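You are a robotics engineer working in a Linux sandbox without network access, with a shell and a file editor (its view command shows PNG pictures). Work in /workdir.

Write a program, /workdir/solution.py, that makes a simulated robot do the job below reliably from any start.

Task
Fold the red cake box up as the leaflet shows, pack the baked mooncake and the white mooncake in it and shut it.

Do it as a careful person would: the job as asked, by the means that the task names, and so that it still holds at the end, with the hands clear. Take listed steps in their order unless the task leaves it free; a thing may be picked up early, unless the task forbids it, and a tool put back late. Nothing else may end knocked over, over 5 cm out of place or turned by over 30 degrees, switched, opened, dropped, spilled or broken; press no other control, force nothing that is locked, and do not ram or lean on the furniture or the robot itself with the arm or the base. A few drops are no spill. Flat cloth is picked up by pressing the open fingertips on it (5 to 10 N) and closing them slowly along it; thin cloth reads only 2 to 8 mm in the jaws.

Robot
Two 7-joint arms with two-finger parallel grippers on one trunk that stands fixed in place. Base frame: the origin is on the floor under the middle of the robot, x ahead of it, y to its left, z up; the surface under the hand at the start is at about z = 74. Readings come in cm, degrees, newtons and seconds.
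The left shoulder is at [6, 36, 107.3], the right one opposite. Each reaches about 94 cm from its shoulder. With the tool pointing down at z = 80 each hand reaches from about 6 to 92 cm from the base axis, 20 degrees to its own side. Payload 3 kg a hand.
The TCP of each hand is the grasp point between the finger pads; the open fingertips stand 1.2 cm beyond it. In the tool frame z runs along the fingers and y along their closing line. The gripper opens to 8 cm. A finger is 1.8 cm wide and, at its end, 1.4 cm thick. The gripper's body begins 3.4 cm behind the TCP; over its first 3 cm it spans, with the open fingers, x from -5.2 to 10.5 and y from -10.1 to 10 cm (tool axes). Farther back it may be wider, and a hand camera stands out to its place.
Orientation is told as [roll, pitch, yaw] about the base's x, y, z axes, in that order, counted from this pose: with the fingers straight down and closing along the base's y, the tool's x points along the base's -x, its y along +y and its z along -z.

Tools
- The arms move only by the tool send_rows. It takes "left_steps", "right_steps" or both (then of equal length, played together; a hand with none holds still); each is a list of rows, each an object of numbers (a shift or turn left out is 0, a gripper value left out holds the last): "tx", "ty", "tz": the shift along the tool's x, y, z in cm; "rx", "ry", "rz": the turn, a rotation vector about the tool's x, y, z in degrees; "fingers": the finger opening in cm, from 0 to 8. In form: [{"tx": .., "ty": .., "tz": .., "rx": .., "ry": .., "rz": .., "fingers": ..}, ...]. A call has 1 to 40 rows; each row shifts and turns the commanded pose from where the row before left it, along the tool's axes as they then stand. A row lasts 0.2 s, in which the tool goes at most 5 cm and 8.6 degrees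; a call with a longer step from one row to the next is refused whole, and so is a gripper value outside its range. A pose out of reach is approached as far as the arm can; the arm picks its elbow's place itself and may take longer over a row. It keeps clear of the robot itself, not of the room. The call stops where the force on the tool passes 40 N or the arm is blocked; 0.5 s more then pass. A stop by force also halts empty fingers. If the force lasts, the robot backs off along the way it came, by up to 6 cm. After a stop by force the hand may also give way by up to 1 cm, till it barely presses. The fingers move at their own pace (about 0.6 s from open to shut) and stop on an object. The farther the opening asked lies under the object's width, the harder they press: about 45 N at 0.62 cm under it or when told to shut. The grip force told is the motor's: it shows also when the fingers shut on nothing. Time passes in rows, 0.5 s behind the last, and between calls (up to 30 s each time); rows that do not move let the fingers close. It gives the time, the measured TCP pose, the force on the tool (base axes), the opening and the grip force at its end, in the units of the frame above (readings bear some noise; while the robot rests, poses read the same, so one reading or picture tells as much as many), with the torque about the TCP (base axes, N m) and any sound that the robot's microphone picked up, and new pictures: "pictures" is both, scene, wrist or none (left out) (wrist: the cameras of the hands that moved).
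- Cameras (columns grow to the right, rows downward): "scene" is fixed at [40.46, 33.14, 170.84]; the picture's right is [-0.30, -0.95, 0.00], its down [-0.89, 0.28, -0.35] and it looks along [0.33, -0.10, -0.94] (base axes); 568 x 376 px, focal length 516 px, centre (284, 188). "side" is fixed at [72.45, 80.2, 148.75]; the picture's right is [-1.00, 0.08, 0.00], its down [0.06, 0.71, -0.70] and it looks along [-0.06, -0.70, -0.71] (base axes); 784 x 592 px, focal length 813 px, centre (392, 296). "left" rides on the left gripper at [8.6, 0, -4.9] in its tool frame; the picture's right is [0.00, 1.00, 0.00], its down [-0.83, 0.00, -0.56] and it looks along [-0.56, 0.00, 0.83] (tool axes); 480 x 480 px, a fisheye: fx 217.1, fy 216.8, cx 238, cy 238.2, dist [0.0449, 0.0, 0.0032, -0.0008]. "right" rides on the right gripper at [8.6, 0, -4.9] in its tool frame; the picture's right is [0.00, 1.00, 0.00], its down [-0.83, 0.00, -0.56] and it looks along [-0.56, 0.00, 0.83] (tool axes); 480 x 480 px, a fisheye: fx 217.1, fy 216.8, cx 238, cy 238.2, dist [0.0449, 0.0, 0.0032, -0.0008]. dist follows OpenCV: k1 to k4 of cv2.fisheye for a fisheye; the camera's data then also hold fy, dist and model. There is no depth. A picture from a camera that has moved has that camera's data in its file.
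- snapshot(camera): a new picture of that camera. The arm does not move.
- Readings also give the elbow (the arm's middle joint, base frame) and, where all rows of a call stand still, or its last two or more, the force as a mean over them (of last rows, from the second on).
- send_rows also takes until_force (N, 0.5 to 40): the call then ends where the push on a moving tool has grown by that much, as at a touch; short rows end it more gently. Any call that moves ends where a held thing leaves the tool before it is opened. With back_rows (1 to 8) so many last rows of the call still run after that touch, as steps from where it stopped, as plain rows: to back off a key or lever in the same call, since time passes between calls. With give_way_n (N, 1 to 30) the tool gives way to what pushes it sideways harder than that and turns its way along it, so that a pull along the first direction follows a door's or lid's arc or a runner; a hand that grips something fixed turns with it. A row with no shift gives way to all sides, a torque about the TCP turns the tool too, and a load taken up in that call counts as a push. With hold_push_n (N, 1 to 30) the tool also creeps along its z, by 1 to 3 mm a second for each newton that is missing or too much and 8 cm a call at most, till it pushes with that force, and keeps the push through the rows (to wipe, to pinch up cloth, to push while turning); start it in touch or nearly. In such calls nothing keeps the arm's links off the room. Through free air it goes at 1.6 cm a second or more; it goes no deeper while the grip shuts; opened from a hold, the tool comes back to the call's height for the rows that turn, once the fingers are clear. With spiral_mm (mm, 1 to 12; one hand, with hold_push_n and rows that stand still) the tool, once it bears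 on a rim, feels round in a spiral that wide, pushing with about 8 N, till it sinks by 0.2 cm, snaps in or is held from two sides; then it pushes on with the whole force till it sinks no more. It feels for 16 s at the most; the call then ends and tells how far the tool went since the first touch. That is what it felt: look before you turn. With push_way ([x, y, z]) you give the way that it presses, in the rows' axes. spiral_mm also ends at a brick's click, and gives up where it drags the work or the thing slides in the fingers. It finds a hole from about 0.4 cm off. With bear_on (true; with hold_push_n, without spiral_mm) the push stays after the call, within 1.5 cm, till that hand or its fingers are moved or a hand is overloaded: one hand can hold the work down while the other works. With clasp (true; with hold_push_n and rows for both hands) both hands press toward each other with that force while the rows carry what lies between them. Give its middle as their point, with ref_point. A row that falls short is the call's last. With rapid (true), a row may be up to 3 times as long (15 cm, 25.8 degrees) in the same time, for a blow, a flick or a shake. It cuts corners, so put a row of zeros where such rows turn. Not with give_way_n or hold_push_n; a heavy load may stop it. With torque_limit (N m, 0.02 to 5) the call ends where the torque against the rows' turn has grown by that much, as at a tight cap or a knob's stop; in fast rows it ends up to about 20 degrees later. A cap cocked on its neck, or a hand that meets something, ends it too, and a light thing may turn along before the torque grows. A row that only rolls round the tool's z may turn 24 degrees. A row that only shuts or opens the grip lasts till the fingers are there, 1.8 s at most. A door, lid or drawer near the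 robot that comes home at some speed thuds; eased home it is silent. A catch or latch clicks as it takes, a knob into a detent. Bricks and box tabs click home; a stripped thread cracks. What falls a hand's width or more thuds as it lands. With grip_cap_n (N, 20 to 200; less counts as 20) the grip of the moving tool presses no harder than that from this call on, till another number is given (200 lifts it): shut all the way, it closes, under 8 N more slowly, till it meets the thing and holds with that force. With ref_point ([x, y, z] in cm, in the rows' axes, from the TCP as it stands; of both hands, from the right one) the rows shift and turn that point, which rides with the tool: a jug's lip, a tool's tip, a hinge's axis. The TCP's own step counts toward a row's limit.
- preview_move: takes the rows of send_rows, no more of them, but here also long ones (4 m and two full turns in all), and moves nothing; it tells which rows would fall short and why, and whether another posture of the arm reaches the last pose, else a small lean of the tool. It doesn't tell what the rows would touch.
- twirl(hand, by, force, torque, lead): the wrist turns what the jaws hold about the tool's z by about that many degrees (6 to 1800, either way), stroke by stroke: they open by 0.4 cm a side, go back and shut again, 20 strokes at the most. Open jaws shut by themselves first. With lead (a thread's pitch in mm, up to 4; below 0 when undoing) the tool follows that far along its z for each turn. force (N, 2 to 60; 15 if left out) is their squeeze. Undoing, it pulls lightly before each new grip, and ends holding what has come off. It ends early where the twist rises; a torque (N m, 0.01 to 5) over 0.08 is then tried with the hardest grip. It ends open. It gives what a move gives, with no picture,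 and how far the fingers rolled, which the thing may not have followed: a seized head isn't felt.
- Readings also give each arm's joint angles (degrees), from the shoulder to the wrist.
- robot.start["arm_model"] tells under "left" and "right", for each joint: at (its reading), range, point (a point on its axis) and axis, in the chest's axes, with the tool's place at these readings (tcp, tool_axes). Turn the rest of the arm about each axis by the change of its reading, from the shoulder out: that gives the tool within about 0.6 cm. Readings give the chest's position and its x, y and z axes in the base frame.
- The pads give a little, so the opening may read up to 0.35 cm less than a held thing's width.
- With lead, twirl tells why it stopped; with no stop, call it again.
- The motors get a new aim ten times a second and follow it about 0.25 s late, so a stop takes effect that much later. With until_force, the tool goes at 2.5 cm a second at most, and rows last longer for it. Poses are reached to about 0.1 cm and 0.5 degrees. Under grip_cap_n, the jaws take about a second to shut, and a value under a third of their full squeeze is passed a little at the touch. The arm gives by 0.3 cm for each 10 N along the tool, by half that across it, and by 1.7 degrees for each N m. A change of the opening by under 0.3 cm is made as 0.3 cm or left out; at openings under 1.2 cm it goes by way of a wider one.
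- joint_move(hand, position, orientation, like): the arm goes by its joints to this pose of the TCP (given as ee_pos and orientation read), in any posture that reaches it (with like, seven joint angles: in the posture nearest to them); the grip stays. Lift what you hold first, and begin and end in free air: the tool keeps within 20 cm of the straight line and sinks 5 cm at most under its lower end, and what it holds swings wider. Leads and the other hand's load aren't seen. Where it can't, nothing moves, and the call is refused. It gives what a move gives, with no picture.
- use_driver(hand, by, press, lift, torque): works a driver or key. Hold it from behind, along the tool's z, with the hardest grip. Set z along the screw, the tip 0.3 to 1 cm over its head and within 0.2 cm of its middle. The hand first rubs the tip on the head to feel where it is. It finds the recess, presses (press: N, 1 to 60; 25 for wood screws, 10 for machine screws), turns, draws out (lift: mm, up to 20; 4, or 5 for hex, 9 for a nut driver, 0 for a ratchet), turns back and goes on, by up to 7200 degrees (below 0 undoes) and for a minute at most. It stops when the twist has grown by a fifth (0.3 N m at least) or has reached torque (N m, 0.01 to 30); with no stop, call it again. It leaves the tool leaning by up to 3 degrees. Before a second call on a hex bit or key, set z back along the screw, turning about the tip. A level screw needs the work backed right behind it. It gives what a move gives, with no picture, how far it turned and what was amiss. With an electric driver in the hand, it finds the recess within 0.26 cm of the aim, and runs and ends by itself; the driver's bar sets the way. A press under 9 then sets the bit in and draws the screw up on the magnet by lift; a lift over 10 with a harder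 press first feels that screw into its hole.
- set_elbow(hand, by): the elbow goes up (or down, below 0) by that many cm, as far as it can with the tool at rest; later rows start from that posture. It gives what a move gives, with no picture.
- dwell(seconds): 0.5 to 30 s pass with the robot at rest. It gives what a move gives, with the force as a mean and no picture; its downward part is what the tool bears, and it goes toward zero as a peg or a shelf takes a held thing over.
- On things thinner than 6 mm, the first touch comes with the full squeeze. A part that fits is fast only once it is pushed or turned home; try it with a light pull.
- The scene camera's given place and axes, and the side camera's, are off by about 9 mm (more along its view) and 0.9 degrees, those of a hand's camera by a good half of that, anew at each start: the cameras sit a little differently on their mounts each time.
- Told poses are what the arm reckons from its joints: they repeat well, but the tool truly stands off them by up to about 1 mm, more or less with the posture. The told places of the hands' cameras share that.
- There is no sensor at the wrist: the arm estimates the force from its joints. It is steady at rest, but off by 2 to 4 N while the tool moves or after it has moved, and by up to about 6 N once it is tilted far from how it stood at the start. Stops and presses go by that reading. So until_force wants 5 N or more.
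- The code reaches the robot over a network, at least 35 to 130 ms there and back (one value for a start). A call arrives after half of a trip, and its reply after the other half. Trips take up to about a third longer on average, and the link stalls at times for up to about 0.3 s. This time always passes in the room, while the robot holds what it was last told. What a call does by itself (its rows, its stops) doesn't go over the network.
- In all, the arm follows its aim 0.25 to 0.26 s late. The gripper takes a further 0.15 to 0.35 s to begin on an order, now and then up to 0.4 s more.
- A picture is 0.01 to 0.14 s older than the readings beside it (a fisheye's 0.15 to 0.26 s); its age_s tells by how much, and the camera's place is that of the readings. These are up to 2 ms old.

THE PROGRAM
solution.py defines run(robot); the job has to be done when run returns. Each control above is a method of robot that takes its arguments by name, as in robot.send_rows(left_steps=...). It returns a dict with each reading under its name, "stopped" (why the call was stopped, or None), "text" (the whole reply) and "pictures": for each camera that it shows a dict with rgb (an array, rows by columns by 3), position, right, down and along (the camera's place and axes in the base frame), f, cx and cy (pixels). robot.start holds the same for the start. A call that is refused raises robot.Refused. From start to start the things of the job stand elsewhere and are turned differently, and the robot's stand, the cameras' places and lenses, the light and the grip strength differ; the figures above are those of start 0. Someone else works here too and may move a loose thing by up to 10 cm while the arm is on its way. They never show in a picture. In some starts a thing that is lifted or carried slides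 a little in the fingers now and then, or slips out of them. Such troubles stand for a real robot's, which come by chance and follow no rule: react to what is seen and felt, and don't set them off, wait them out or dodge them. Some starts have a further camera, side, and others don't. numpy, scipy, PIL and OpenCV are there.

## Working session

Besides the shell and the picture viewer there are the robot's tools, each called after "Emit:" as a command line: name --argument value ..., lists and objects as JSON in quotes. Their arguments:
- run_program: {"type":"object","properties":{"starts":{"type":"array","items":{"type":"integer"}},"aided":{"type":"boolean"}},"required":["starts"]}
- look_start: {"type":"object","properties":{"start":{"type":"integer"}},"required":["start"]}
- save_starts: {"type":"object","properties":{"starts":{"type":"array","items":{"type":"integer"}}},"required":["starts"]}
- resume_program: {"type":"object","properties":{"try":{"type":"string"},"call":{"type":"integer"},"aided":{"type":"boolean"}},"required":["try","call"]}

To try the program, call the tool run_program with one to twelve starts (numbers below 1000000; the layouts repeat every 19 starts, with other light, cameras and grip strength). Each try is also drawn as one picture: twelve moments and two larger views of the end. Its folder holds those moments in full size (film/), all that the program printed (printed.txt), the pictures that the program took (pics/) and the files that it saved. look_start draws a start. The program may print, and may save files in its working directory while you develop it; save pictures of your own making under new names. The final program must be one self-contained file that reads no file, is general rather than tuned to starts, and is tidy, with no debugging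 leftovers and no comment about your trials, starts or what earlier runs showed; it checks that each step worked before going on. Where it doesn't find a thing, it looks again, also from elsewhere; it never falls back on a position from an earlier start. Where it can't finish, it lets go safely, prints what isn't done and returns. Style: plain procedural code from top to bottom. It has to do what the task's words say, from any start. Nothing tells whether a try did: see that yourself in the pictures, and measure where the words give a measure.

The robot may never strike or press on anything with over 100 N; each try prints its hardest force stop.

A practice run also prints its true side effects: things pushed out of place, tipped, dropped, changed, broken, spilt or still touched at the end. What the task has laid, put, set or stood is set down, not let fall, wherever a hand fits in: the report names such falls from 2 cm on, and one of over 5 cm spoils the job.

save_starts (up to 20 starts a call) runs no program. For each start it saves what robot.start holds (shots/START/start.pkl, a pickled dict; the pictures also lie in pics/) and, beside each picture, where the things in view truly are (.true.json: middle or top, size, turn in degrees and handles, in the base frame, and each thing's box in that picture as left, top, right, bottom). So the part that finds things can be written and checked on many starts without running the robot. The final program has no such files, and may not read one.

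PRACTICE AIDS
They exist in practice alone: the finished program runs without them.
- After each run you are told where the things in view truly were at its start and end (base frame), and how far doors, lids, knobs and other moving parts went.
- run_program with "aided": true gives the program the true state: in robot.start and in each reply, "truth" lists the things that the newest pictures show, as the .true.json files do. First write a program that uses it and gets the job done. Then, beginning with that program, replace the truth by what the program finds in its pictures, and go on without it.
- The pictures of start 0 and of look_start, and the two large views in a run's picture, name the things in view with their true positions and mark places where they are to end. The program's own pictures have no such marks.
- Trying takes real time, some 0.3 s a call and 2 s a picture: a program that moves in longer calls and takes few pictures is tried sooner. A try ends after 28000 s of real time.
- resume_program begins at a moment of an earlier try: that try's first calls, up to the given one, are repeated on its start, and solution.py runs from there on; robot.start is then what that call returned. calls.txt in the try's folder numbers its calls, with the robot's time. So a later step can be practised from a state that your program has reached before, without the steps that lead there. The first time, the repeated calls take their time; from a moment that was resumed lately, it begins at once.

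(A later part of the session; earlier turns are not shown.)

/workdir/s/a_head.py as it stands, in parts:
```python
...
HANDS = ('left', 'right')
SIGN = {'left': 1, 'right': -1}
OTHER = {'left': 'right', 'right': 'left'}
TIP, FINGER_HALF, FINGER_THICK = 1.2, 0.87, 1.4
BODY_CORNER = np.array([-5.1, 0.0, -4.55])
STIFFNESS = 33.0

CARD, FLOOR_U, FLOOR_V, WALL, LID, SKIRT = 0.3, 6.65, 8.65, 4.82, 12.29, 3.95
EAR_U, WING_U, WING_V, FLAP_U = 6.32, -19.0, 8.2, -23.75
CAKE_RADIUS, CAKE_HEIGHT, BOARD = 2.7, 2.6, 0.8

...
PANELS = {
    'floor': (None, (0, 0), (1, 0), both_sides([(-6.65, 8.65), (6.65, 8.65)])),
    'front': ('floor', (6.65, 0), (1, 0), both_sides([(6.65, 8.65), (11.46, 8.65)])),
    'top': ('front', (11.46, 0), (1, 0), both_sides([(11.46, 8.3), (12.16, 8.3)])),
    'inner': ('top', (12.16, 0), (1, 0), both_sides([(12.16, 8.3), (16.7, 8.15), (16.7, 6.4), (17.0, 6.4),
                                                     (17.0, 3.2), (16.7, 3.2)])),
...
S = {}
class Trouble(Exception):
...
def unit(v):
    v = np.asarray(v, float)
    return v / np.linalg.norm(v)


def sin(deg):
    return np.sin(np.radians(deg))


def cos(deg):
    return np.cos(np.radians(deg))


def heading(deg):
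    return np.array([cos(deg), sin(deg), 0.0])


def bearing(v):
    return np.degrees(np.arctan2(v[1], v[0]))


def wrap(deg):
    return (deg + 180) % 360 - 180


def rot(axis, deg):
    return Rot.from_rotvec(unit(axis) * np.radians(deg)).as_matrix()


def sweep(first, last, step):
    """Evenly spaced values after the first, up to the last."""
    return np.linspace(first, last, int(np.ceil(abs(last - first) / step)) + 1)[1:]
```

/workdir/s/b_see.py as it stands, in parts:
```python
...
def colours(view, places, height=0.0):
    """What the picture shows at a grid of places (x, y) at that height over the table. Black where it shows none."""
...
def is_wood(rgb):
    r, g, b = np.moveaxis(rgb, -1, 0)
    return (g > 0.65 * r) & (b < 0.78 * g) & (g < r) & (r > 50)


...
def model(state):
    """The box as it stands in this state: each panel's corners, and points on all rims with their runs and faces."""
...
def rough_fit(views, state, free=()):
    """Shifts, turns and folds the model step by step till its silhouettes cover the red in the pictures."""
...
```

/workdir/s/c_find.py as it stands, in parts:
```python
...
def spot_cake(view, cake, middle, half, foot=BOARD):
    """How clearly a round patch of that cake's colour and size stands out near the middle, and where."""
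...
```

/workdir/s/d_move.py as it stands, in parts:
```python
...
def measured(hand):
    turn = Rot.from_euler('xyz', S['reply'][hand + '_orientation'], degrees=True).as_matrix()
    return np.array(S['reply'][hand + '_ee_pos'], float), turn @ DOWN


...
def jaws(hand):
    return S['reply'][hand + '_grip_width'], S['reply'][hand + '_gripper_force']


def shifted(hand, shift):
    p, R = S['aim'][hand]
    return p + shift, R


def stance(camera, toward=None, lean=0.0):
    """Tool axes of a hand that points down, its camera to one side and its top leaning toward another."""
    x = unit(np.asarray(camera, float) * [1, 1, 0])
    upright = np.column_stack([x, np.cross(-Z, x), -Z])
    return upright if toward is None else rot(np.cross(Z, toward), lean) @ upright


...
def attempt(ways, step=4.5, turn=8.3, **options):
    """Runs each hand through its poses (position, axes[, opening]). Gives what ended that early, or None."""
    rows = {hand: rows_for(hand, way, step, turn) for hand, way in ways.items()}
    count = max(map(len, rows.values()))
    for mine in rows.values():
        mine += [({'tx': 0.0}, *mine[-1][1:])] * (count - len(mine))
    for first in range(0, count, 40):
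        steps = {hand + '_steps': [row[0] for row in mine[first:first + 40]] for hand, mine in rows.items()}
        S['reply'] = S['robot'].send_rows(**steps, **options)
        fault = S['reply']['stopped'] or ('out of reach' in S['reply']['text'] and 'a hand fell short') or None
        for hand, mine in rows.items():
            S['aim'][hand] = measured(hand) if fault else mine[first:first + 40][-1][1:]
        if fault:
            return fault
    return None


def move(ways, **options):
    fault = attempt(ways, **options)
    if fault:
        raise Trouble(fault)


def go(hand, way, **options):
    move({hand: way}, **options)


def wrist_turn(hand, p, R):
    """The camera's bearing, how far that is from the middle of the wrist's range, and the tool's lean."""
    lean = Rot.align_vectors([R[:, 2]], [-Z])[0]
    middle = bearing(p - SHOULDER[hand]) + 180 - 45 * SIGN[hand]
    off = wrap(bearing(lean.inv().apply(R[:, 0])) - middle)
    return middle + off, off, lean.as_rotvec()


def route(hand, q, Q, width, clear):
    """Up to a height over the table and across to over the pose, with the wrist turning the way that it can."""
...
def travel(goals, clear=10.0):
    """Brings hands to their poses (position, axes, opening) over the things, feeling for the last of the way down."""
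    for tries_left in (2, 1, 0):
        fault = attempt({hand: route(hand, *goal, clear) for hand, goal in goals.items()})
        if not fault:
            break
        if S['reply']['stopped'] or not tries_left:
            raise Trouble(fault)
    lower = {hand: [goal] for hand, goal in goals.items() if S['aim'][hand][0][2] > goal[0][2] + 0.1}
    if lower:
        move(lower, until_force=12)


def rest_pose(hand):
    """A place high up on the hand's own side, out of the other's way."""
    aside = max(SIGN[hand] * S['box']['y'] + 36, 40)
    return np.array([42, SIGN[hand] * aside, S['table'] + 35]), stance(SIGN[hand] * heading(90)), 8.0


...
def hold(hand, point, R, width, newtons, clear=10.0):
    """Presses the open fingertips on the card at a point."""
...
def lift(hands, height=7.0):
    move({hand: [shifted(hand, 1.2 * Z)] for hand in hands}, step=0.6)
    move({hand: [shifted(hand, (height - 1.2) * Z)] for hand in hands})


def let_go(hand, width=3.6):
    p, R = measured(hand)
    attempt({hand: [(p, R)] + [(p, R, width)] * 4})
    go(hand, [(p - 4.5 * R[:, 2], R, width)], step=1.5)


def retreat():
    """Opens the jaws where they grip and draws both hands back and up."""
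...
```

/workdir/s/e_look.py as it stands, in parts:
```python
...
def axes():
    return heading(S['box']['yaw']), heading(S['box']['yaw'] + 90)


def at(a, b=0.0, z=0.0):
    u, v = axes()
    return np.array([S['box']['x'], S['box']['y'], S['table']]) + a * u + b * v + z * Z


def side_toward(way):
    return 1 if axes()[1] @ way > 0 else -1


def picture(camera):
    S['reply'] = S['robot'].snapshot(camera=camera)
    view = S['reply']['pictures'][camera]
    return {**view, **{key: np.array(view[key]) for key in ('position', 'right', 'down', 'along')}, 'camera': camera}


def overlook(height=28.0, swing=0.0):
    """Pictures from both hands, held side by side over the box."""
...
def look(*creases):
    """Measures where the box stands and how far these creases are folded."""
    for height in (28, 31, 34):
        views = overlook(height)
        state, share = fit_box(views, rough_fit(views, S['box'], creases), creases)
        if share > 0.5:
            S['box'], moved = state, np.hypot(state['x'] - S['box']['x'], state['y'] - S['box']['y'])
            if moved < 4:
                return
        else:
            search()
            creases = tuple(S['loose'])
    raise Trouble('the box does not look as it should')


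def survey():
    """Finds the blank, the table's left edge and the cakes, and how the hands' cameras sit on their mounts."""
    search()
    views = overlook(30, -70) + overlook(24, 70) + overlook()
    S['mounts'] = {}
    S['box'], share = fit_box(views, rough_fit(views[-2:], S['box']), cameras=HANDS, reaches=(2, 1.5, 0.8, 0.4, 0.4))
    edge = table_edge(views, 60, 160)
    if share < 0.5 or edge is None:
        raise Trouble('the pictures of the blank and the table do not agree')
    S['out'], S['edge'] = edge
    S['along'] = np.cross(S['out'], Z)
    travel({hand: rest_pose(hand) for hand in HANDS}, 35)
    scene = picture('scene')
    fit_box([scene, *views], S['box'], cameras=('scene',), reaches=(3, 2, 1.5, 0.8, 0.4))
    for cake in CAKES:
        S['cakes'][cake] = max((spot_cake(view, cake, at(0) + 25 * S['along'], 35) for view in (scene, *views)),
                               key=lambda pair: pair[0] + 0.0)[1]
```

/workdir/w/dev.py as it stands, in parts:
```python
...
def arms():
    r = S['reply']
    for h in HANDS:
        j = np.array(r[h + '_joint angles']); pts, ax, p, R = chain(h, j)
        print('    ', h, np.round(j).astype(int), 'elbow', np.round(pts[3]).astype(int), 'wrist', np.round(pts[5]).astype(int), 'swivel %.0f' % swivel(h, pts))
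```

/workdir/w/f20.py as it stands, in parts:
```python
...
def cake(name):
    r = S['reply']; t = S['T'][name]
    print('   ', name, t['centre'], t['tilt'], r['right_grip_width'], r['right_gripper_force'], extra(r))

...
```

```bash
cd /workdir; python - <<'E'
p='s/a_head.py'; t=open(p).read()
t=t.replace("TIP, FINGER_HALF","SHOULDER = {hand: np.array([6.0, 36.0 * SIGN[hand], 107.3]) for hand in HANDS}\nTIP, FINGER_HALF")
t=t.replace("CAKE_RADIUS, CAKE_HEIGHT","CAKES = ('baked', 'white')\nCAKE_RADIUS, CAKE_HEIGHT")
t=t.replace("S = {}\n","SIDES, WINGS = [[(kind, 1), (kind, -1)] for kind in ('side', 'wing')]\n\nS = {}\n")
open(p,'w').write(t)
p='s/d_move.py'; t=open(p).read()
t=t.replace("""        for hand, mine in rows.items():
            S['aim'][hand] = measured(hand) if fault else mine[first:first + 40][-1][1:]
        if fault:
            return fault
""","""        if fault:
            S['aim'].update({hand: measured(hand) for hand in ways})
            return fault
        S['aim'].update({hand: mine[first:first + 40][-1][1:] for hand, mine in rows.items()})
""")
t=t.replace("""    lower = {""","""    for hand in goals:
        S['aim'][hand] = measured(hand)
    lower = {""")
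open(p,'w').write(t)
p='s/e_look.py'; t=open(p).read()
t=t.replace("            creases = tuple(S['loose'])\n","")
t=t.replace("pair[0] + 0.0","pair[0]")
open(p,'w').write(t)
E
cat > s/f_place.py <<'E'


# ---------------------------------------------------------------- bringing the box to its places

def middle_of(state):
    return np.array([state['x'], state['y'], S['table']])


def placed(middle, yaw):
    return {**S['box'], 'x': middle[0], 'y': middle[1], 'yaw': yaw}


def room(state):
    """How far the box would be from the nearest cake that is still to be packed."""
    points = model(state)[1][:, :2]
    return min((np.linalg.norm(points - cake[:2], axis=1).min() for cake in S['cakes'].values()), default=99)


def reach(hand, p):
    return np.linalg.norm((p - SHOULDER[hand])[:2])


def station(front, inside, spot=0.0, ahead=0.0, inward=20.0):
    """The box with its front that way and its middle that far inside the edge, the part at u = spot handy for both
    arms. The right hand has to get as far as ahead of that part and inward of the edge."""
    for s in np.arange(80, -20, -0.5):
        work = S['edge'] * S['out'] + s * S['along']
        if (work - 8 * S['out'])[0] < 53 and reach('right', work + ahead * S['along'] - inward * S['out']) < 73:
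            goal = placed(work - inside * S['out'] - spot * front, bearing(front))
            if room(goal) > 7.5:
                return goal
    raise Trouble('there is no room to work at the edge of the table')


def passage(goal):
    """The box's states on its way to the goal. It turns near the table's edge and clear of the cakes."""
    a, b = middle_of(S['box']), middle_of(goal)
    turn = wrap(goal['yaw'] - S['box']['yaw'])
    count = int(abs(turn) / 3 + np.linalg.norm(b - a) / 1.5) + 2
    pivot = (a + b) / 2
    if abs(turn) > 50:
        pivot += 2 * S['out'] + abs((b - a) @ S['along']) / 2 * S['along']
    margin = min(7.5, room(S['box']) - 0.2)
    for back in range(0, 20, 2):
        bends = np.array([a, pivot - back * S['along'], b])
        way = [placed([np.interp(t, [0, 0.5, 1], bends[:, k]) for k in (0, 1)],
                      S['box']['yaw'] + turn * np.interp(t, [0.2, 0.8], [0, 1])) for t in sweep(0, 1, 1 / count)]
        if min(map(room, way)) > margin:
            break
    return way


def carry_along(hand, way, **options):
    """Moves a hand that has hold of the box so that the box goes through these states."""
    p, R = S['aim'][hand]
    turns = [rot(Z, state['yaw'] - S['box']['yaw']) for state in way]
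    poses = [(middle_of(state) + turn @ (p - at(0)), turn @ R) for state, turn in zip(way, turns)]
    S['box'] = way[-1]
    go(hand, poses, **options)


def drag(goal):
    """Draws the flat blank over the table under the right hand's fingertips."""
    way = passage(goal)
    right = side_toward(-S['out']) * axes()[1]
    travel({'left': rest_pose('left')}, 28)
    hold('right', at(-1, 0, CARD), stance(right, right, 28), 8, 14)
    seen = rough_fit([picture('scene')], S['box'])
    if np.linalg.norm(middle_of(seen) - at(0)) > 2:
        S['box'] = seen
    else:
        carry_along('right', way, step=0.8, turn=2)
    lift(['right'])


def grip_side(hand, side, camera, a=0.0, lean=0.0, press=0.0):
    """Takes a side wall from above and bears down on it."""
    outward, angle = side * axes()[1], S['box']['side', side]
    R = rot(np.cross(Z, outward), 90 - angle) @ stance(camera, camera, lean)
    upward = outward * cos(angle) + Z * sin(angle)
    p = at(a, side * FLOOR_V, CARD / 2) + 2 * upward - TIP * R[:, 2]
    travel({hand: (p + 4 * upward, R, 3.6)})
    go(hand, [(p, R)], until_force=10)
    go(hand, [(p, R, 0.0)] * 7, grip_cap_n=40)
    if not 0.1 < jaws(hand)[0] < 0.8:
        raise Trouble('the %s hand missed the side wall' % hand)
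    if press:
        go(hand, [(p - press / STIFFNESS * upward, R)], step=0.3)


def slide(goal):
    """Slides the box by a side wall, in the grip that is easiest for an arm all the way."""
    way = passage(goal)

    def strain(grip):
        hand, side, end = grip
        places = [(middle_of(s) + side * FLOOR_V * heading(s['yaw'] + 90), end * heading(s['yaw'])) for s in way]
        return max(max(abs(reach(hand, p) - 58) / 20, abs(wrist_turn(hand, p, stance(x))[1]) / 150) for p, x in places)

    hand, side, end = min(((h, s, e) for h in HANDS for s in (1, -1) for e in (1, -1)), key=strain)
    travel({OTHER[hand]: rest_pose(OTHER[hand])}, 28)
    grip_side(hand, side, end * axes()[0])
    carry_along(hand, way)
    let_go(hand)


def bring(front, inside, spot=0.0, slack=0.9, **limits):
    """Drags or slides the box till it stands at that station."""
    for _ in range(6):
        goal = station(front, inside, spot, **limits)
        off = middle_of(goal) + spot * front - at(spot)
        if abs(off @ S['out']) < slack and abs(off @ S['along']) < 2.5 and axes()[0] @ front > cos(4):
            return
        if min(S['box'][name] for name in SIDES) > 55:
            slide(goal)
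        else:
            drag(goal)
        look()
    raise Trouble('the box does not get to its place')


def lengthwise():
    """The way along the table's edge that is nearer to the way the box's front faces."""
    return S['along'] * (1 if axes()[0] @ S['along'] > 0 else -1)
E
cat > s/g_fold.py <<'E'


# ---------------------------------------------------------------- folding

def edge_at(point, outward, lean):
    """The pose, leaning outward, at which the inner edge of the fingertips is at the point."""
    R = stance(outward, outward, lean)
    return point - TIP * R[:, 2] + FINGER_HALF * R[:, 0], R


def pusher(hinge, outward, length, angle, lean, grab):
    """The pose at which both fingers bear on the outside of a panel that stands at that angle."""
    radial, normal = outward * cos(angle) + Z * sin(angle), outward * sin(angle) - Z * cos(angle)
    edge = hinge + length * radial + grab * (stance(outward, outward, lean)[:, 2] if angle < 90 - lean else -radial)
    gap = CARD / 2 + (2 * FINGER_HALF * max(0, -sin(angle + lean)) if angle > 90 else 0)
    return edge_at(edge + gap * normal, outward, lean)


def come_in(hand, pose, offset, width):
    """Comes down beside a pose and then moves in to it."""
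    travel({hand: (pose[0] + offset, pose[1], width)})
    go(hand, [pose], step=0.8)


def stand_by(hand):
    """Moves a hand out of the way of the other, which is about to hold the box."""
    p, R = S['aim'][hand]
    go(hand, [(p + 10 * SIGN[hand] * S['out'], R)])


def crease_right(kind, spot, hook, hinge, length, width):
    """Holds the right panel of a pair flat and tips the rest of the box up, which starts that panel's crease."""
    left = side_toward(S['out'])
    outward = left * axes()[1]
    stand_by('left')
    hold('right', at(spot, -left * (hinge + 2.1), CARD), stance(-outward, -outward, 15), width, 20)
    pivot = at(hook, -left * hinge, CARD / 2)

    def arc(angle):
        return pusher(pivot, outward, 2 * hinge + length, angle, 35, 1.8)

    come_in('left', arc(-2), 2.5 * outward, 2.5)
    go('left', [arc(angle) for angle in (*sweep(-2, 64, 3), 64, *sweep(64, 28, 3))])
    go('right', [shifted('right', 1.0 * Z), shifted('right', 4 * Z - 1.5 * outward)], step=0.5)
    go('left', [arc(angle) for angle in sweep(28, -2, 3)] + [(arc(-2)[0] + 3 * outward, arc(-2)[1])])
    S['box'][kind, -left] = 28
    look((kind, left), (kind, -left))
    if S['box'][kind, -left] < 17:
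        raise Trouble('the right %s has not begun to fold' % kind)


def overfold(hand, kind, spot, hinge, length, width, last):
    """Folds the panel on this hand's side far past upright, so that it springs back to about upright."""
    side = side_toward(SIGN[hand] * S['out'])
    outward, now = side * axes()[1], S['box'][kind, side]
    raised = hand == 'right' or now > 20

    def arc(angle):
        lean = np.interp(angle, [20, 80], [18 if raised else 35, 20])
        grab = np.interp(angle, [20, 50, 120], [0.85 if raised else 1.6, 0.34 * length, 0.31 * length])
        return pusher(at(spot, side * hinge, CARD / 2), outward, length, angle, lean, grab)

    first = max(now - 12, 20) if raised else -2
    come_in(hand, arc(first), 2 * outward, width)
    go(hand, [arc(angle) for angle in sweep(first, 135, 6)])
    attempt({hand: [arc(angle) for angle in (*sweep(135, last, 4), last)]}, until_force=26)
    go(hand, [arc(angle) for angle in sweep(last - 10, 68, 8)])
    S['box'][kind, side] = 90


def fold_pair(kind, spot, hook, hinge, length, width, last, enough):
    """Folds up both sides or both wings. The left one overhangs the table's edge."""
    left = side_toward(S['out'])
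    if S['box'][kind, -left] < 17:
        crease_right(kind, spot, hook, hinge, length, width)
    todo = [hand for hand in HANDS if S['box'][kind, left * SIGN[hand]] < enough]
    if todo:
        stand_by(todo[0])
    for hand in todo:
        holder = OTHER[hand]
        away = left * SIGN[holder] * axes()[1]
        hold(holder, at(spot * 0.95, 0, CARD) + 5 * away, stance(away, away, 8), width + 1.5, 16, 8)
        overfold(hand, kind, spot, hinge, length, width, last)
        lift(HANDS)
        if hand != todo[-1]:
            go(holder, [shifted(holder, 8 * away)])
    look((kind, 1), (kind, -1))
    if min(S['box'][kind, side] for side in (1, -1)) < enough:
        raise Trouble('a %s does not stand up' % kind)


def fold_sides():
    bring(lengthwise(), FLOOR_V + 0.5)
    fold_pair('side', 0.0, -3.5, FLOOR_V, WALL, 6.0, 165, 68)


def ear_peg(end, side, angle, R):
    """Where the shut fingers stand to hold an ear at that angle."""
    u, v = axes()
    radial, normal = end * u * cos(angle) - side * v * sin(angle), end * u * sin(angle) + side * v * cos(angle)
    height = np.interp(angle, [20, 100], [1.7, 3.0])
    radius = np.interp(angle, [10, 60, 90, 150], [5.5, 4.2, 3.8, 3.3])
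    thick = np.interp(angle, [20, 90], [1.4, 1.9])
    gap = CARD / 2 + FINGER_HALF * abs(normal @ unit(R[:, 0] * [1, 1, 0])) + thick * abs(normal @ R[:, 1])
    hinge = at(end * EAR_U, side * (FLOOR_V + height / np.tan(np.radians(S['box']['side', side]))), height)
    return hinge + radius * radial + gap * normal - TIP * R[:, 2], R


def sweep_ear(hand, end, side, R, first, last):
    travel({hand: (*ear_peg(end, side, first, R), 0.0)}, 8.5)
    go(hand, [ear_peg(end, side, angle, R) for angle in (*sweep(first, last, 10), last, last, *sweep(last, 70, 12))])
    go(hand, [shifted(hand, 4 * Z)])
    S['box']['front ear' if end > 0 else 'back ear', side] = 85


def fold_ears():
    bring(lengthwise(), FLOOR_V + 1.5, slack=2.5, ahead=11, inward=19)
    u, v = axes()
    stand_by('left')
    for hand in HANDS:
        side, holder = side_toward(SIGN[hand] * S['out']), OTHER[hand]
        ends = [end for end in (1, -1) if S['box']['front ear' if end > 0 else 'back ear', side] < 50]
        if ends:
            camera = min((u, -u), key=lambda x: abs(wrist_turn(holder, at(0, -side * FLOOR_V), stance(x))[1]))
            grip_side(holder, -side, camera, press=15)
            for end in ends:
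                sweep_ear(hand, end, side, stance(side * v, side * v, 15), -28, 162)
            let_go(holder)
    ears = [(kind, side) for kind in ('front ear', 'back ear') for side in (1, -1)]
    look(*SIDES, *ears)
    if min(S['box'][name] for name in ears) < 50:
        raise Trouble('an ear is not folded in')


def roll_front():
    """Lifts the overhanging front wall, rolls its inner half over the ears and presses the tabs home."""
    bring(S['out'], FLOOR_U + 0.3, slack=0.6, ahead=-FLOOR_V, inward=11)
    u, v = axes()
    far = side_toward(S['along'])
    held = far if reach('right', at(-3.8, far * FLOOR_V)) < 72 else -far

    def roller(a, z, tilt, width):
        R = stance(-held * v, u, tilt)
        return at(a, -3 * held, z) + width / 2 * (u * cos(tilt) - Z * sin(tilt)) - TIP * R[:, 2], R, width

    stand_by('left')
    grip_side('right', held, -u, -3.8, 20, 12)
    come_in('left', roller(17, -2.7, 40, 3), 2.5 * u, 3)
    go('left', [roller(a, z, 40, 3) for a, z in ((16.5, 0), (15.2, 2.6), (13.3, 4.7), (10.1, 6.3), (7.3, 6.3), (4.5, 6))],
       step=0.7)
    go('left', [roller(3.6, 5.2, 38, 4.05), roller(3.4, 4.5, 32, 4.0)], step=0.2, turn=2)
    let_go('right')
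    go('right', [shifted('right', 6 * Z - 8 * u)])
    for pose in ((3.5, 3.7, 24, 3.6), (3.2, 3, 15, 3.7), (3.4, 2, 7, 3.45), (3.9, 1.3, 0, 2.9), (4.3, 1.1, 0, 2.5),
                 (4.7, 1.1, 0, 2.1), (5.1, 1.1, 0, 1.7), (5.5, 1.1, 0, 1.3)):
        attempt({'left': [roller(*pose)] * 3}, step=0.3, turn=3, grip_cap_n=200)
    p, R, _ = roller(5.7, 1.1, 0, 1.1)
    attempt({'left': [(p, R, 0.0)] * 6})
    pinched = jaws('left')[0]
    let_go('left')
    if not 0.6 < pinched < 1.3:
        raise Trouble('the inner wall has not come down')
    go('left', [(at(5.6, 0, 8), R, 0.0)] * 4)
    go('left', [(at(5.6, 0, 5.8), R)], step=0.3)
    lift(['left'])
    S['box'].update(front=90, top=81, inner=98)
    S['box'].update({(kind, side): 90 for kind in ('side', 'front ear') for side in (1, -1)})
    look('front', 'top', 'inner')
    if S['box']['front'] < 80 or S['box']['top'] + S['box']['inner'] < 140:
        raise Trouble('the front wall does not hold')


def fold_wings():
    bring(-S['along'], WING_V + 0.5, WING_U)
    fold_pair('wing', WING_U, WING_U, WING_V, SKIRT, 2.5, 175, 84)


def fold_flap():
    """Folds the flap up to a right angle only: it has to keep enough spring to hold the lid shut."""
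    bring(-S['out'], 0.5 - FLAP_U, inward=20)
    u = axes()[0]

    def arc(angle):
        lean, grab = np.interp(angle, [15, 45, 90], [35, 12, 15]), np.interp(angle, [0, 20, 75, 100], [1.7, 0.8, 1.5, 1.3])
        return pusher(at(FLAP_U, 0, CARD / 2), -u, SKIRT, angle, lean, grab)

    stand_by('left')
    hold('right', at(-13.8, 0, CARD), stance(u, u, 20), 7, 25)
    come_in('left', arc(-2), -2 * u, 5)
    go('left', [arc(angle) for angle in (*sweep(-2, 95, 7), 95, *sweep(95, 35, 8))] + [(arc(35)[0] - 2 * u, arc(35)[1])])
    lift(HANDS)
    S['box']['flap'] = 47
    look('flap')
    if S['box']['flap'] < 33:
        raise Trouble('the flap is not folded up')


def lid_point(back, lid, distance):
    """The point on the lid's mid-plane that far from its hinge, at these angles of back wall and lid."""
    return at(-FLOOR_U - WALL * cos(back) - distance * cos(back + lid), 0,
              CARD / 2 + WALL * sin(back) + distance * sin(back + lid))


def hang_lid():
    """Brings the box to where the back wall and the lid overhang the table's edge."""
    bring(-S['out'], FLOOR_U + 1.0, slack=0.6, inward=24)


def raise_back():
    """Folds the back ears till they clear the back wall, and swings that wall up by the lid's flap."""
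    hang_lid()
    u = axes()[0]

    def arc(back):
        lid = np.clip(back, 0, 12)
        return pusher(lid_point(back, lid, LID), -u, 2.0, back + lid + 50, 48, 0)

    stand_by('left')
    hold('right', at(6.3, 0, WALL + CARD), stance(u, u, 45), 8, 20)
    for side in (1, -1):
        sweep_ear('left', -1, side, stance(-u, -u, 5), 62, 180)
    come_in('left', arc(-2), -3.5 * u, 6)
    go('left', [arc(back) for back in (*sweep(-2, 90, 3.7), 90, *sweep(90, 22, 5))], step=2)
    go('left', [shifted('left', -8 * u)])
    lift(['right'])
    S['box'].update(back=37, lid=2)
    look('back', 'lid')
    if S['box']['back'] + S['box']['lid'] < 28:
        raise Trouble('the back wall has not come up')
E
cat > s/h_pack.py <<'E'


# ---------------------------------------------------------------- packing

def reaching(hand, p):
    """The hand's most upright stance, its camera on the far side, in which the arm gets to that point."""
    outward = unit((p - SHOULDER[hand]) * [1, 1, 0])
    for lean in range(0, 43, 2):
        R = stance(outward, -outward, lean)
        if np.linalg.norm(p - 21 * R[:, 2] - 8.8 * R[:, 0] - SHOULDER[hand]) < 71.2:
            break
    return R, lean


def view_of(hand, p):
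    """A picture from high over a point."""
    outward = unit((p - SHOULDER[hand]) * [1, 1, 0])
    place = np.array([*p[:2], S['table'] + 22]) - 14 * outward
    travel({hand: (place, stance(outward, -outward, 20), 7.5)}, 22)
    return picture(hand)


def find_cake(cake):
    """Where the cake is now, seen from above by the nearer hand, which stays there; and that hand."""
    guess = S['cakes'][cake]
    for wide in (False, True, True):
        if wide:
            travel({hand: rest_pose(hand) for hand in HANDS}, 35)
            guess = spot_cake(picture('scene'), cake, guess, 45)[1]
        hand = min(HANDS, key=lambda h: reach(h, guess))
        travel({OTHER[hand]: rest_pose(OTHER[hand])}, 28)
        view = view_of(hand, guess)
        score, place = spot_cake(view, cake, guess, 14)
        if score > 0.5:
            S['cakes'][cake] = spot_cake(view, cake, place, 2, footing(view, place))[1]
            return hand
    raise Trouble('the %s mooncake is not to be seen' % cake)


def footing(view, place):
    """How high over the table a cake stands there: on its board, on the bare table or on the box's floor."""
    ring = np.array([[place[:2] + 3.9 * heading(angle)[:2] for angle in range(0, 360, 10)]])
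    if inside_box(place):
        return CARD
    return 0.0 if is_wood(colours(view, ring)).mean() > 0.7 else BOARD


def inside_box(place):
    u, v = axes()
    return abs((place - at(0)) @ u) < 4 and abs((place - at(0)) @ v) < 6.3


def pinch(hand):
    """Shuts the jaws on a cake just firmly enough to carry it."""
    pose, width = S['aim'][hand], 5.22
    for _ in range(4):
        attempt({hand: [(*pose, width + 0.55)] * 6})
        attempt({hand: [(*pose, width)] * 6})
        if jaws(hand)[1] > 2.6:
            return
        width -= np.clip((3.8 - jaws(hand)[1]) / 27, 0.05, 0.13)
    raise Trouble('the jaws did not meet the cake')


def pick(hand, cake):
    """Takes the cake a little above its middle, and gives the hand's lean."""
    for _ in range(3):
        place = S['cakes'][cake]
        R, lean = reaching(hand, place + GRIP_RISE * Z)
        p = place + GRIP_RISE * Z - PAD * R[:, 2]
        travel({hand: (p - 6 * R[:, 2], R, 7.6)}, 7)
        score, seen = spot_cake(picture(hand), cake, place, 11, place[2] - S['table'] - CAKE_HEIGHT / 2)
        if score < 0.45:
            break
        S['cakes'][cake] = seen
        if np.linalg.norm(seen - place) < 1.2:
            go(hand, [(p + seen - place - 4 * R[:, 2], R), (p + seen - place, R)], until_force=8)
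            pinch(hand)
            return lean
    raise Trouble('the %s mooncake is not where it was' % cake)


def set_down(hand, slot, tilt):
    """Sets the held cake on its far edge, rolls it flat and lets go."""
    far = side_toward(S['along']) * axes()[1]
    R = stance(far, -far, min(tilt, 6))
    height = CAKE_HEIGHT / 2 + GRIP_RISE

    def rolled(angle):
        pads = slot + (CAKE_RADIUS * (1 - cos(angle)) + height * sin(angle)) * far
        return pads + (CAKE_RADIUS * sin(angle) + height * cos(angle)) * Z - PAD * R[:, 2], R

    first = max(tilt - 6, 0)
    p = rolled(first)[0]
    go(hand, [shifted(hand, 1.5 * Z)], step=0.6)
    go(hand, route(hand, p, R, 0, 10)[:1], step=2)
    go(hand, [pose[:2] for pose in route(hand, p, R, 0, 10)], step=2.5, turn=5)
    go(hand, [(p + 0.5 * Z, R)], step=1)
    attempt({hand: [rolled(angle) for angle in (first, *sweep(first, 0, 4))]}, step=0.25)
    attempt({hand: [(*S['aim'][hand], 6.2)] * 5})
    go(hand, [(S['aim'][hand][0] + 8 * Z, R, 6.2)], step=1.5)


def pack(cake):
    hand = find_cake(cake)
    if not inside_box(S['cakes'][cake]):
        far = side_toward(S['along'])
        taken = [(place - at(0)) @ axes()[1] for place in S['packed'].values()]
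        slot = at(-0.17, 3.6 * (-np.sign(taken[0]) if taken else -far), CARD)
        set_down(hand, slot, pick(hand, cake))
        S['cakes'][cake] = slot
        look()
        score, place = max((spot_cake(view, cake, at(0), 12, CARD) for view in S['views']), key=lambda pair: pair[0])
        if score < 0.4 or not inside_box(place):
            raise Trouble('the %s mooncake is not in the box' % cake)
        S['cakes'][cake] = place
    S['packed'][cake] = S['cakes'].pop(cake)


# ---------------------------------------------------------------- shutting

def backer(back, lid, lean, distance):
    """The pose at which the corner of the hand's body bears on the lid's outside, that far from its hinge."""
    u = axes()[0]
    R = stance(-u, -u, lean)
    corner = lid_point(back, lid, distance) - CARD / 2 * (u * sin(back + lid) + Z * cos(back + lid))
    return corner - R @ BODY_CORNER, R


def backed(lid, lean=0.0):
    """As backer, with the fingers against the upright back wall as well."""
    overhang = -BODY_CORNER[0] - FINGER_HALF
    return backer(90, lid, lean, (overhang - 0.2 * cos(lean) + CARD / 2 * cos(lid + lean)) / sin(lid + lean))


def tucker(lid, flap, lean):
    """The pose at which the fingertips hold the flap at that angle to the lid."""
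    u, slope = axes()[0], 90 - lid - flap
    gap = CARD / 2 + 2 * FINGER_HALF * max(0, sin(slope + 90 - lean))
    edge = lid_point(90, lid, LID) + 2.4 * (u * cos(slope) + Z * sin(slope)) + gap * (Z * cos(slope) - u * sin(slope))
    return edge_at(edge, u, lean)


def shut():
    """The left hand swings the back wall and the lid over while the right holds the front and tucks the flap in."""
    hang_lid()
    u = axes()[0]
    stand_by('left')
    hold('right', at(7.32, 0, 4.67), stance(u, u, 30), 8, 15)
    first = min(S['box']['back'] + S['box']['lid'] / 2, 55) - 11
    come_in('left', backer(first, 0, 52, 6), -5 * u, 6)
    go('left', [backer(back, 3, np.interp(back, [40, 90], [52, 20]), 6) for back in sweep(first, 90, 5)], step=1.2)
    go('left', [backer(90, 18, 12, 6), backer(90, 28, 8, 5.8)], step=0.5)
    go('right', [edge_at(at(a, 0, z), u, lean) for a, z, lean in ((6.6, 5.1, 35), (6.9, 4.9, 42), (6.85, 4, 45))],
       step=0.4, turn=4)
    go('left', [backed(42), backed(52), backed(63, -3)], step=0.3)
    go('right', [edge_at(at(10, 0, 4.3), u, 45), edge_at(at(10, 0, 11.3), u, 48), tucker(63, 32, 48)], step=1.5)
    go('right', [tucker(63, flap, np.interp(flap, [60, 107], [48, 22])) for flap in (*sweep(32, 108, 4), 108, 108)],
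       step=0.4, turn=4)
    for lid, flap in ((67, 108), (71, 106), (75, 103)):
        move({'left': [backed(lid, -6)], 'right': [tucker(lid, flap, 22)]}, step=0.3)
    go('right', [shifted('right', 2.5 * u + 0.5 * Z), shifted('right', 2.5 * u + 3.5 * Z), edge_at(at(3.8, 0, 9), u, 25)],
       step=1)
    attempt({'right': [edge_at(at(3.8, 0, 5.6), u, 25)]}, step=0.3, until_force=14)
    go('right', [shifted('right', 0.8 * Z), shifted('right', 7 * Z + 3 * u)], step=0.8)
    go('left', [shifted('left', 3 * Z - 0.5 * u), shifted('left', 10 * Z - 8 * u)], step=1)
    S['box'].update(back=88, lid=92, flap=87)
    look('back', 'lid')
    if S['box']['back'] + S['box']['lid'] < 170:
        raise Trouble('the lid does not stay shut')


# ---------------------------------------------------------------- the job

STEPS = (('finding the blank', survey), ('folding the sides up', fold_sides), ('folding the ears in', fold_ears),
         ('rolling the front wall over', roll_front), ("folding the lid's wings up", fold_wings),
         ("folding the lid's flap up", fold_flap), ('raising the back wall', raise_back),
         ('packing the baked mooncake', lambda: pack('baked')), ('packing the white mooncake', lambda: pack('white')),
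         ('shutting the lid', shut))


def carry_out(step):
    """Does a step, trying again from a new look after any trouble. Gives the last trouble if it never worked."""
    fault = None
    for _ in range(3):
        try:
            if fault and step is not survey:
                look()
            step()
            return None
        except (Trouble, S['robot'].Refused) as trouble:
            fault = str(trouble)
            retreat()
    return fault


def run(robot):
    S.update(robot=robot, reply=robot.start, table=74.0, mounts={}, cakes={}, packed={})
    S['aim'] = {hand: measured(hand) for hand in HANDS}
    S['box'] = {'x': 55.0, 'y': 0.0, 'yaw': 0.0, **{name: 0.0 for name in PANELS}}
    for number, (_, step) in enumerate(STEPS):
        fault = carry_out(step)
        if fault:
            print('Not done: %s (%s).' % (', '.join(name for name, _ in STEPS[number:]), fault))
            break
    else:
        print('The box is folded, packed and shut.')
    attempt({hand: route(hand, *rest_pose(hand), 35) for hand in HANDS})
E
python - <<'E'
p='/workdir/s/a_head.py'; t=open(p).read()
t=t.replace("STIFFNESS = 33.0","PAD, STIFFNESS = 0.35, 33.0").replace("CAKE_RADIUS, CAKE_HEIGHT, BOARD = 2.7, 2.6, 0.8","CAKE_RADIUS, CAKE_HEIGHT, GRIP_RISE, BOARD = 2.7, 2.6, 0.55, 0.8")
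open(p,'w').write(t)
p='/workdir/s/e_look.py'; t=open(p).read()
t=t.replace("        views = overlook(height)\n","        S['views'] = views = overlook(height)\n")
open(p,'w').write(t)
E
```

```text
(no output)
```

```bash
cd /workdir; ls; ls s w; wc -l s/*.py
```

```text
pics
runs
s
shots
solution.py
start0
w
s:
a_head.py
b_see.py
c_find.py
d_move.py
e_look.py
f_place.py
g_fold.py
h_pack.py

w:
all.png
avg.pkl
blank.png
cal.pkl
common.py
dev.py
e1.py
e2.py
e3.py
e4.py
e5.py
e6.py
e7.py
f1.py
f10.py
f11.py
f12.py
f13.py
f14.py
f15.py
f16.py
f17.py
f18.py
f19.py
f2.py
f20.py
f21.py
f22.py
f23.py
f3.py
f4.py
f5.py
f6.py
f7.py
f8.py
f9.py
g1.py
geo.pkl
h2.py
h3.py
k1.py
kin.py
leaf.png
lib0.py
lib1.py
mk.sh
mont.py
ops.py
t1.py
t2.py
t3.py
t4.py
t5.py
t6.py
v.png
vt.py
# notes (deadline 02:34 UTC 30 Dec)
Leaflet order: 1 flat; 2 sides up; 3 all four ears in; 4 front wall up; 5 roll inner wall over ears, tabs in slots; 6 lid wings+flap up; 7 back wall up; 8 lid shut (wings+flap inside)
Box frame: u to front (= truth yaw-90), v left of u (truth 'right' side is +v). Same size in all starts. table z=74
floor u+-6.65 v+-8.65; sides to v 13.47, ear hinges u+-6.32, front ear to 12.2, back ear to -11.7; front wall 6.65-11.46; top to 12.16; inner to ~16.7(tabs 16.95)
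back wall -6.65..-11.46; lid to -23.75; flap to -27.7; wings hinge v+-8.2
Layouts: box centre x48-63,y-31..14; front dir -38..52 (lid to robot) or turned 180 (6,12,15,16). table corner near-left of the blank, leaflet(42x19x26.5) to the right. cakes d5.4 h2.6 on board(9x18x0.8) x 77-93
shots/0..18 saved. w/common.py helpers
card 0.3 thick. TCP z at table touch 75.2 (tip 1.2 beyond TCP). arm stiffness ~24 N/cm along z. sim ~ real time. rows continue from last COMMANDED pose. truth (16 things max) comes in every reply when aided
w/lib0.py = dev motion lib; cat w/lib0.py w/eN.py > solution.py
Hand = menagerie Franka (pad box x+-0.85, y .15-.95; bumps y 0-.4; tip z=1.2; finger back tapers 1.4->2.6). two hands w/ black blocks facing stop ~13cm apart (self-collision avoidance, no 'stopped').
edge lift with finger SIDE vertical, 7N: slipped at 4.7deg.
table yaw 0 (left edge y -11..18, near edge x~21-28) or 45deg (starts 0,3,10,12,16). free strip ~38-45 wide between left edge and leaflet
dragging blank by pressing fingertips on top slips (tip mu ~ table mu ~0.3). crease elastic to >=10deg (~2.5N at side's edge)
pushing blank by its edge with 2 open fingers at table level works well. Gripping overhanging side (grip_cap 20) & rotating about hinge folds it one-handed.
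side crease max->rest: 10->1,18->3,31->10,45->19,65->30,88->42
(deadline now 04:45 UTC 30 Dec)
110->53, 135->69 (hard stop ~135), pressed 18N:142->77, 28N:145->82, 32N:147->84 (ears bend back -11). no time creep, repeating doesn't add.
two-handed side overfold works (w/e5.py): hold floor 15N at far side lean 15, pusher lean 20, hands' long axis along u
   94 s/a_head.py
  193 s/b_see.py
   50 s/c_find.py
  157 s/d_move.py
   77 s/e_look.py
  124 s/f_place.py
  229 s/g_fold.py
  208 s/h_pack.py
 1132 total
```

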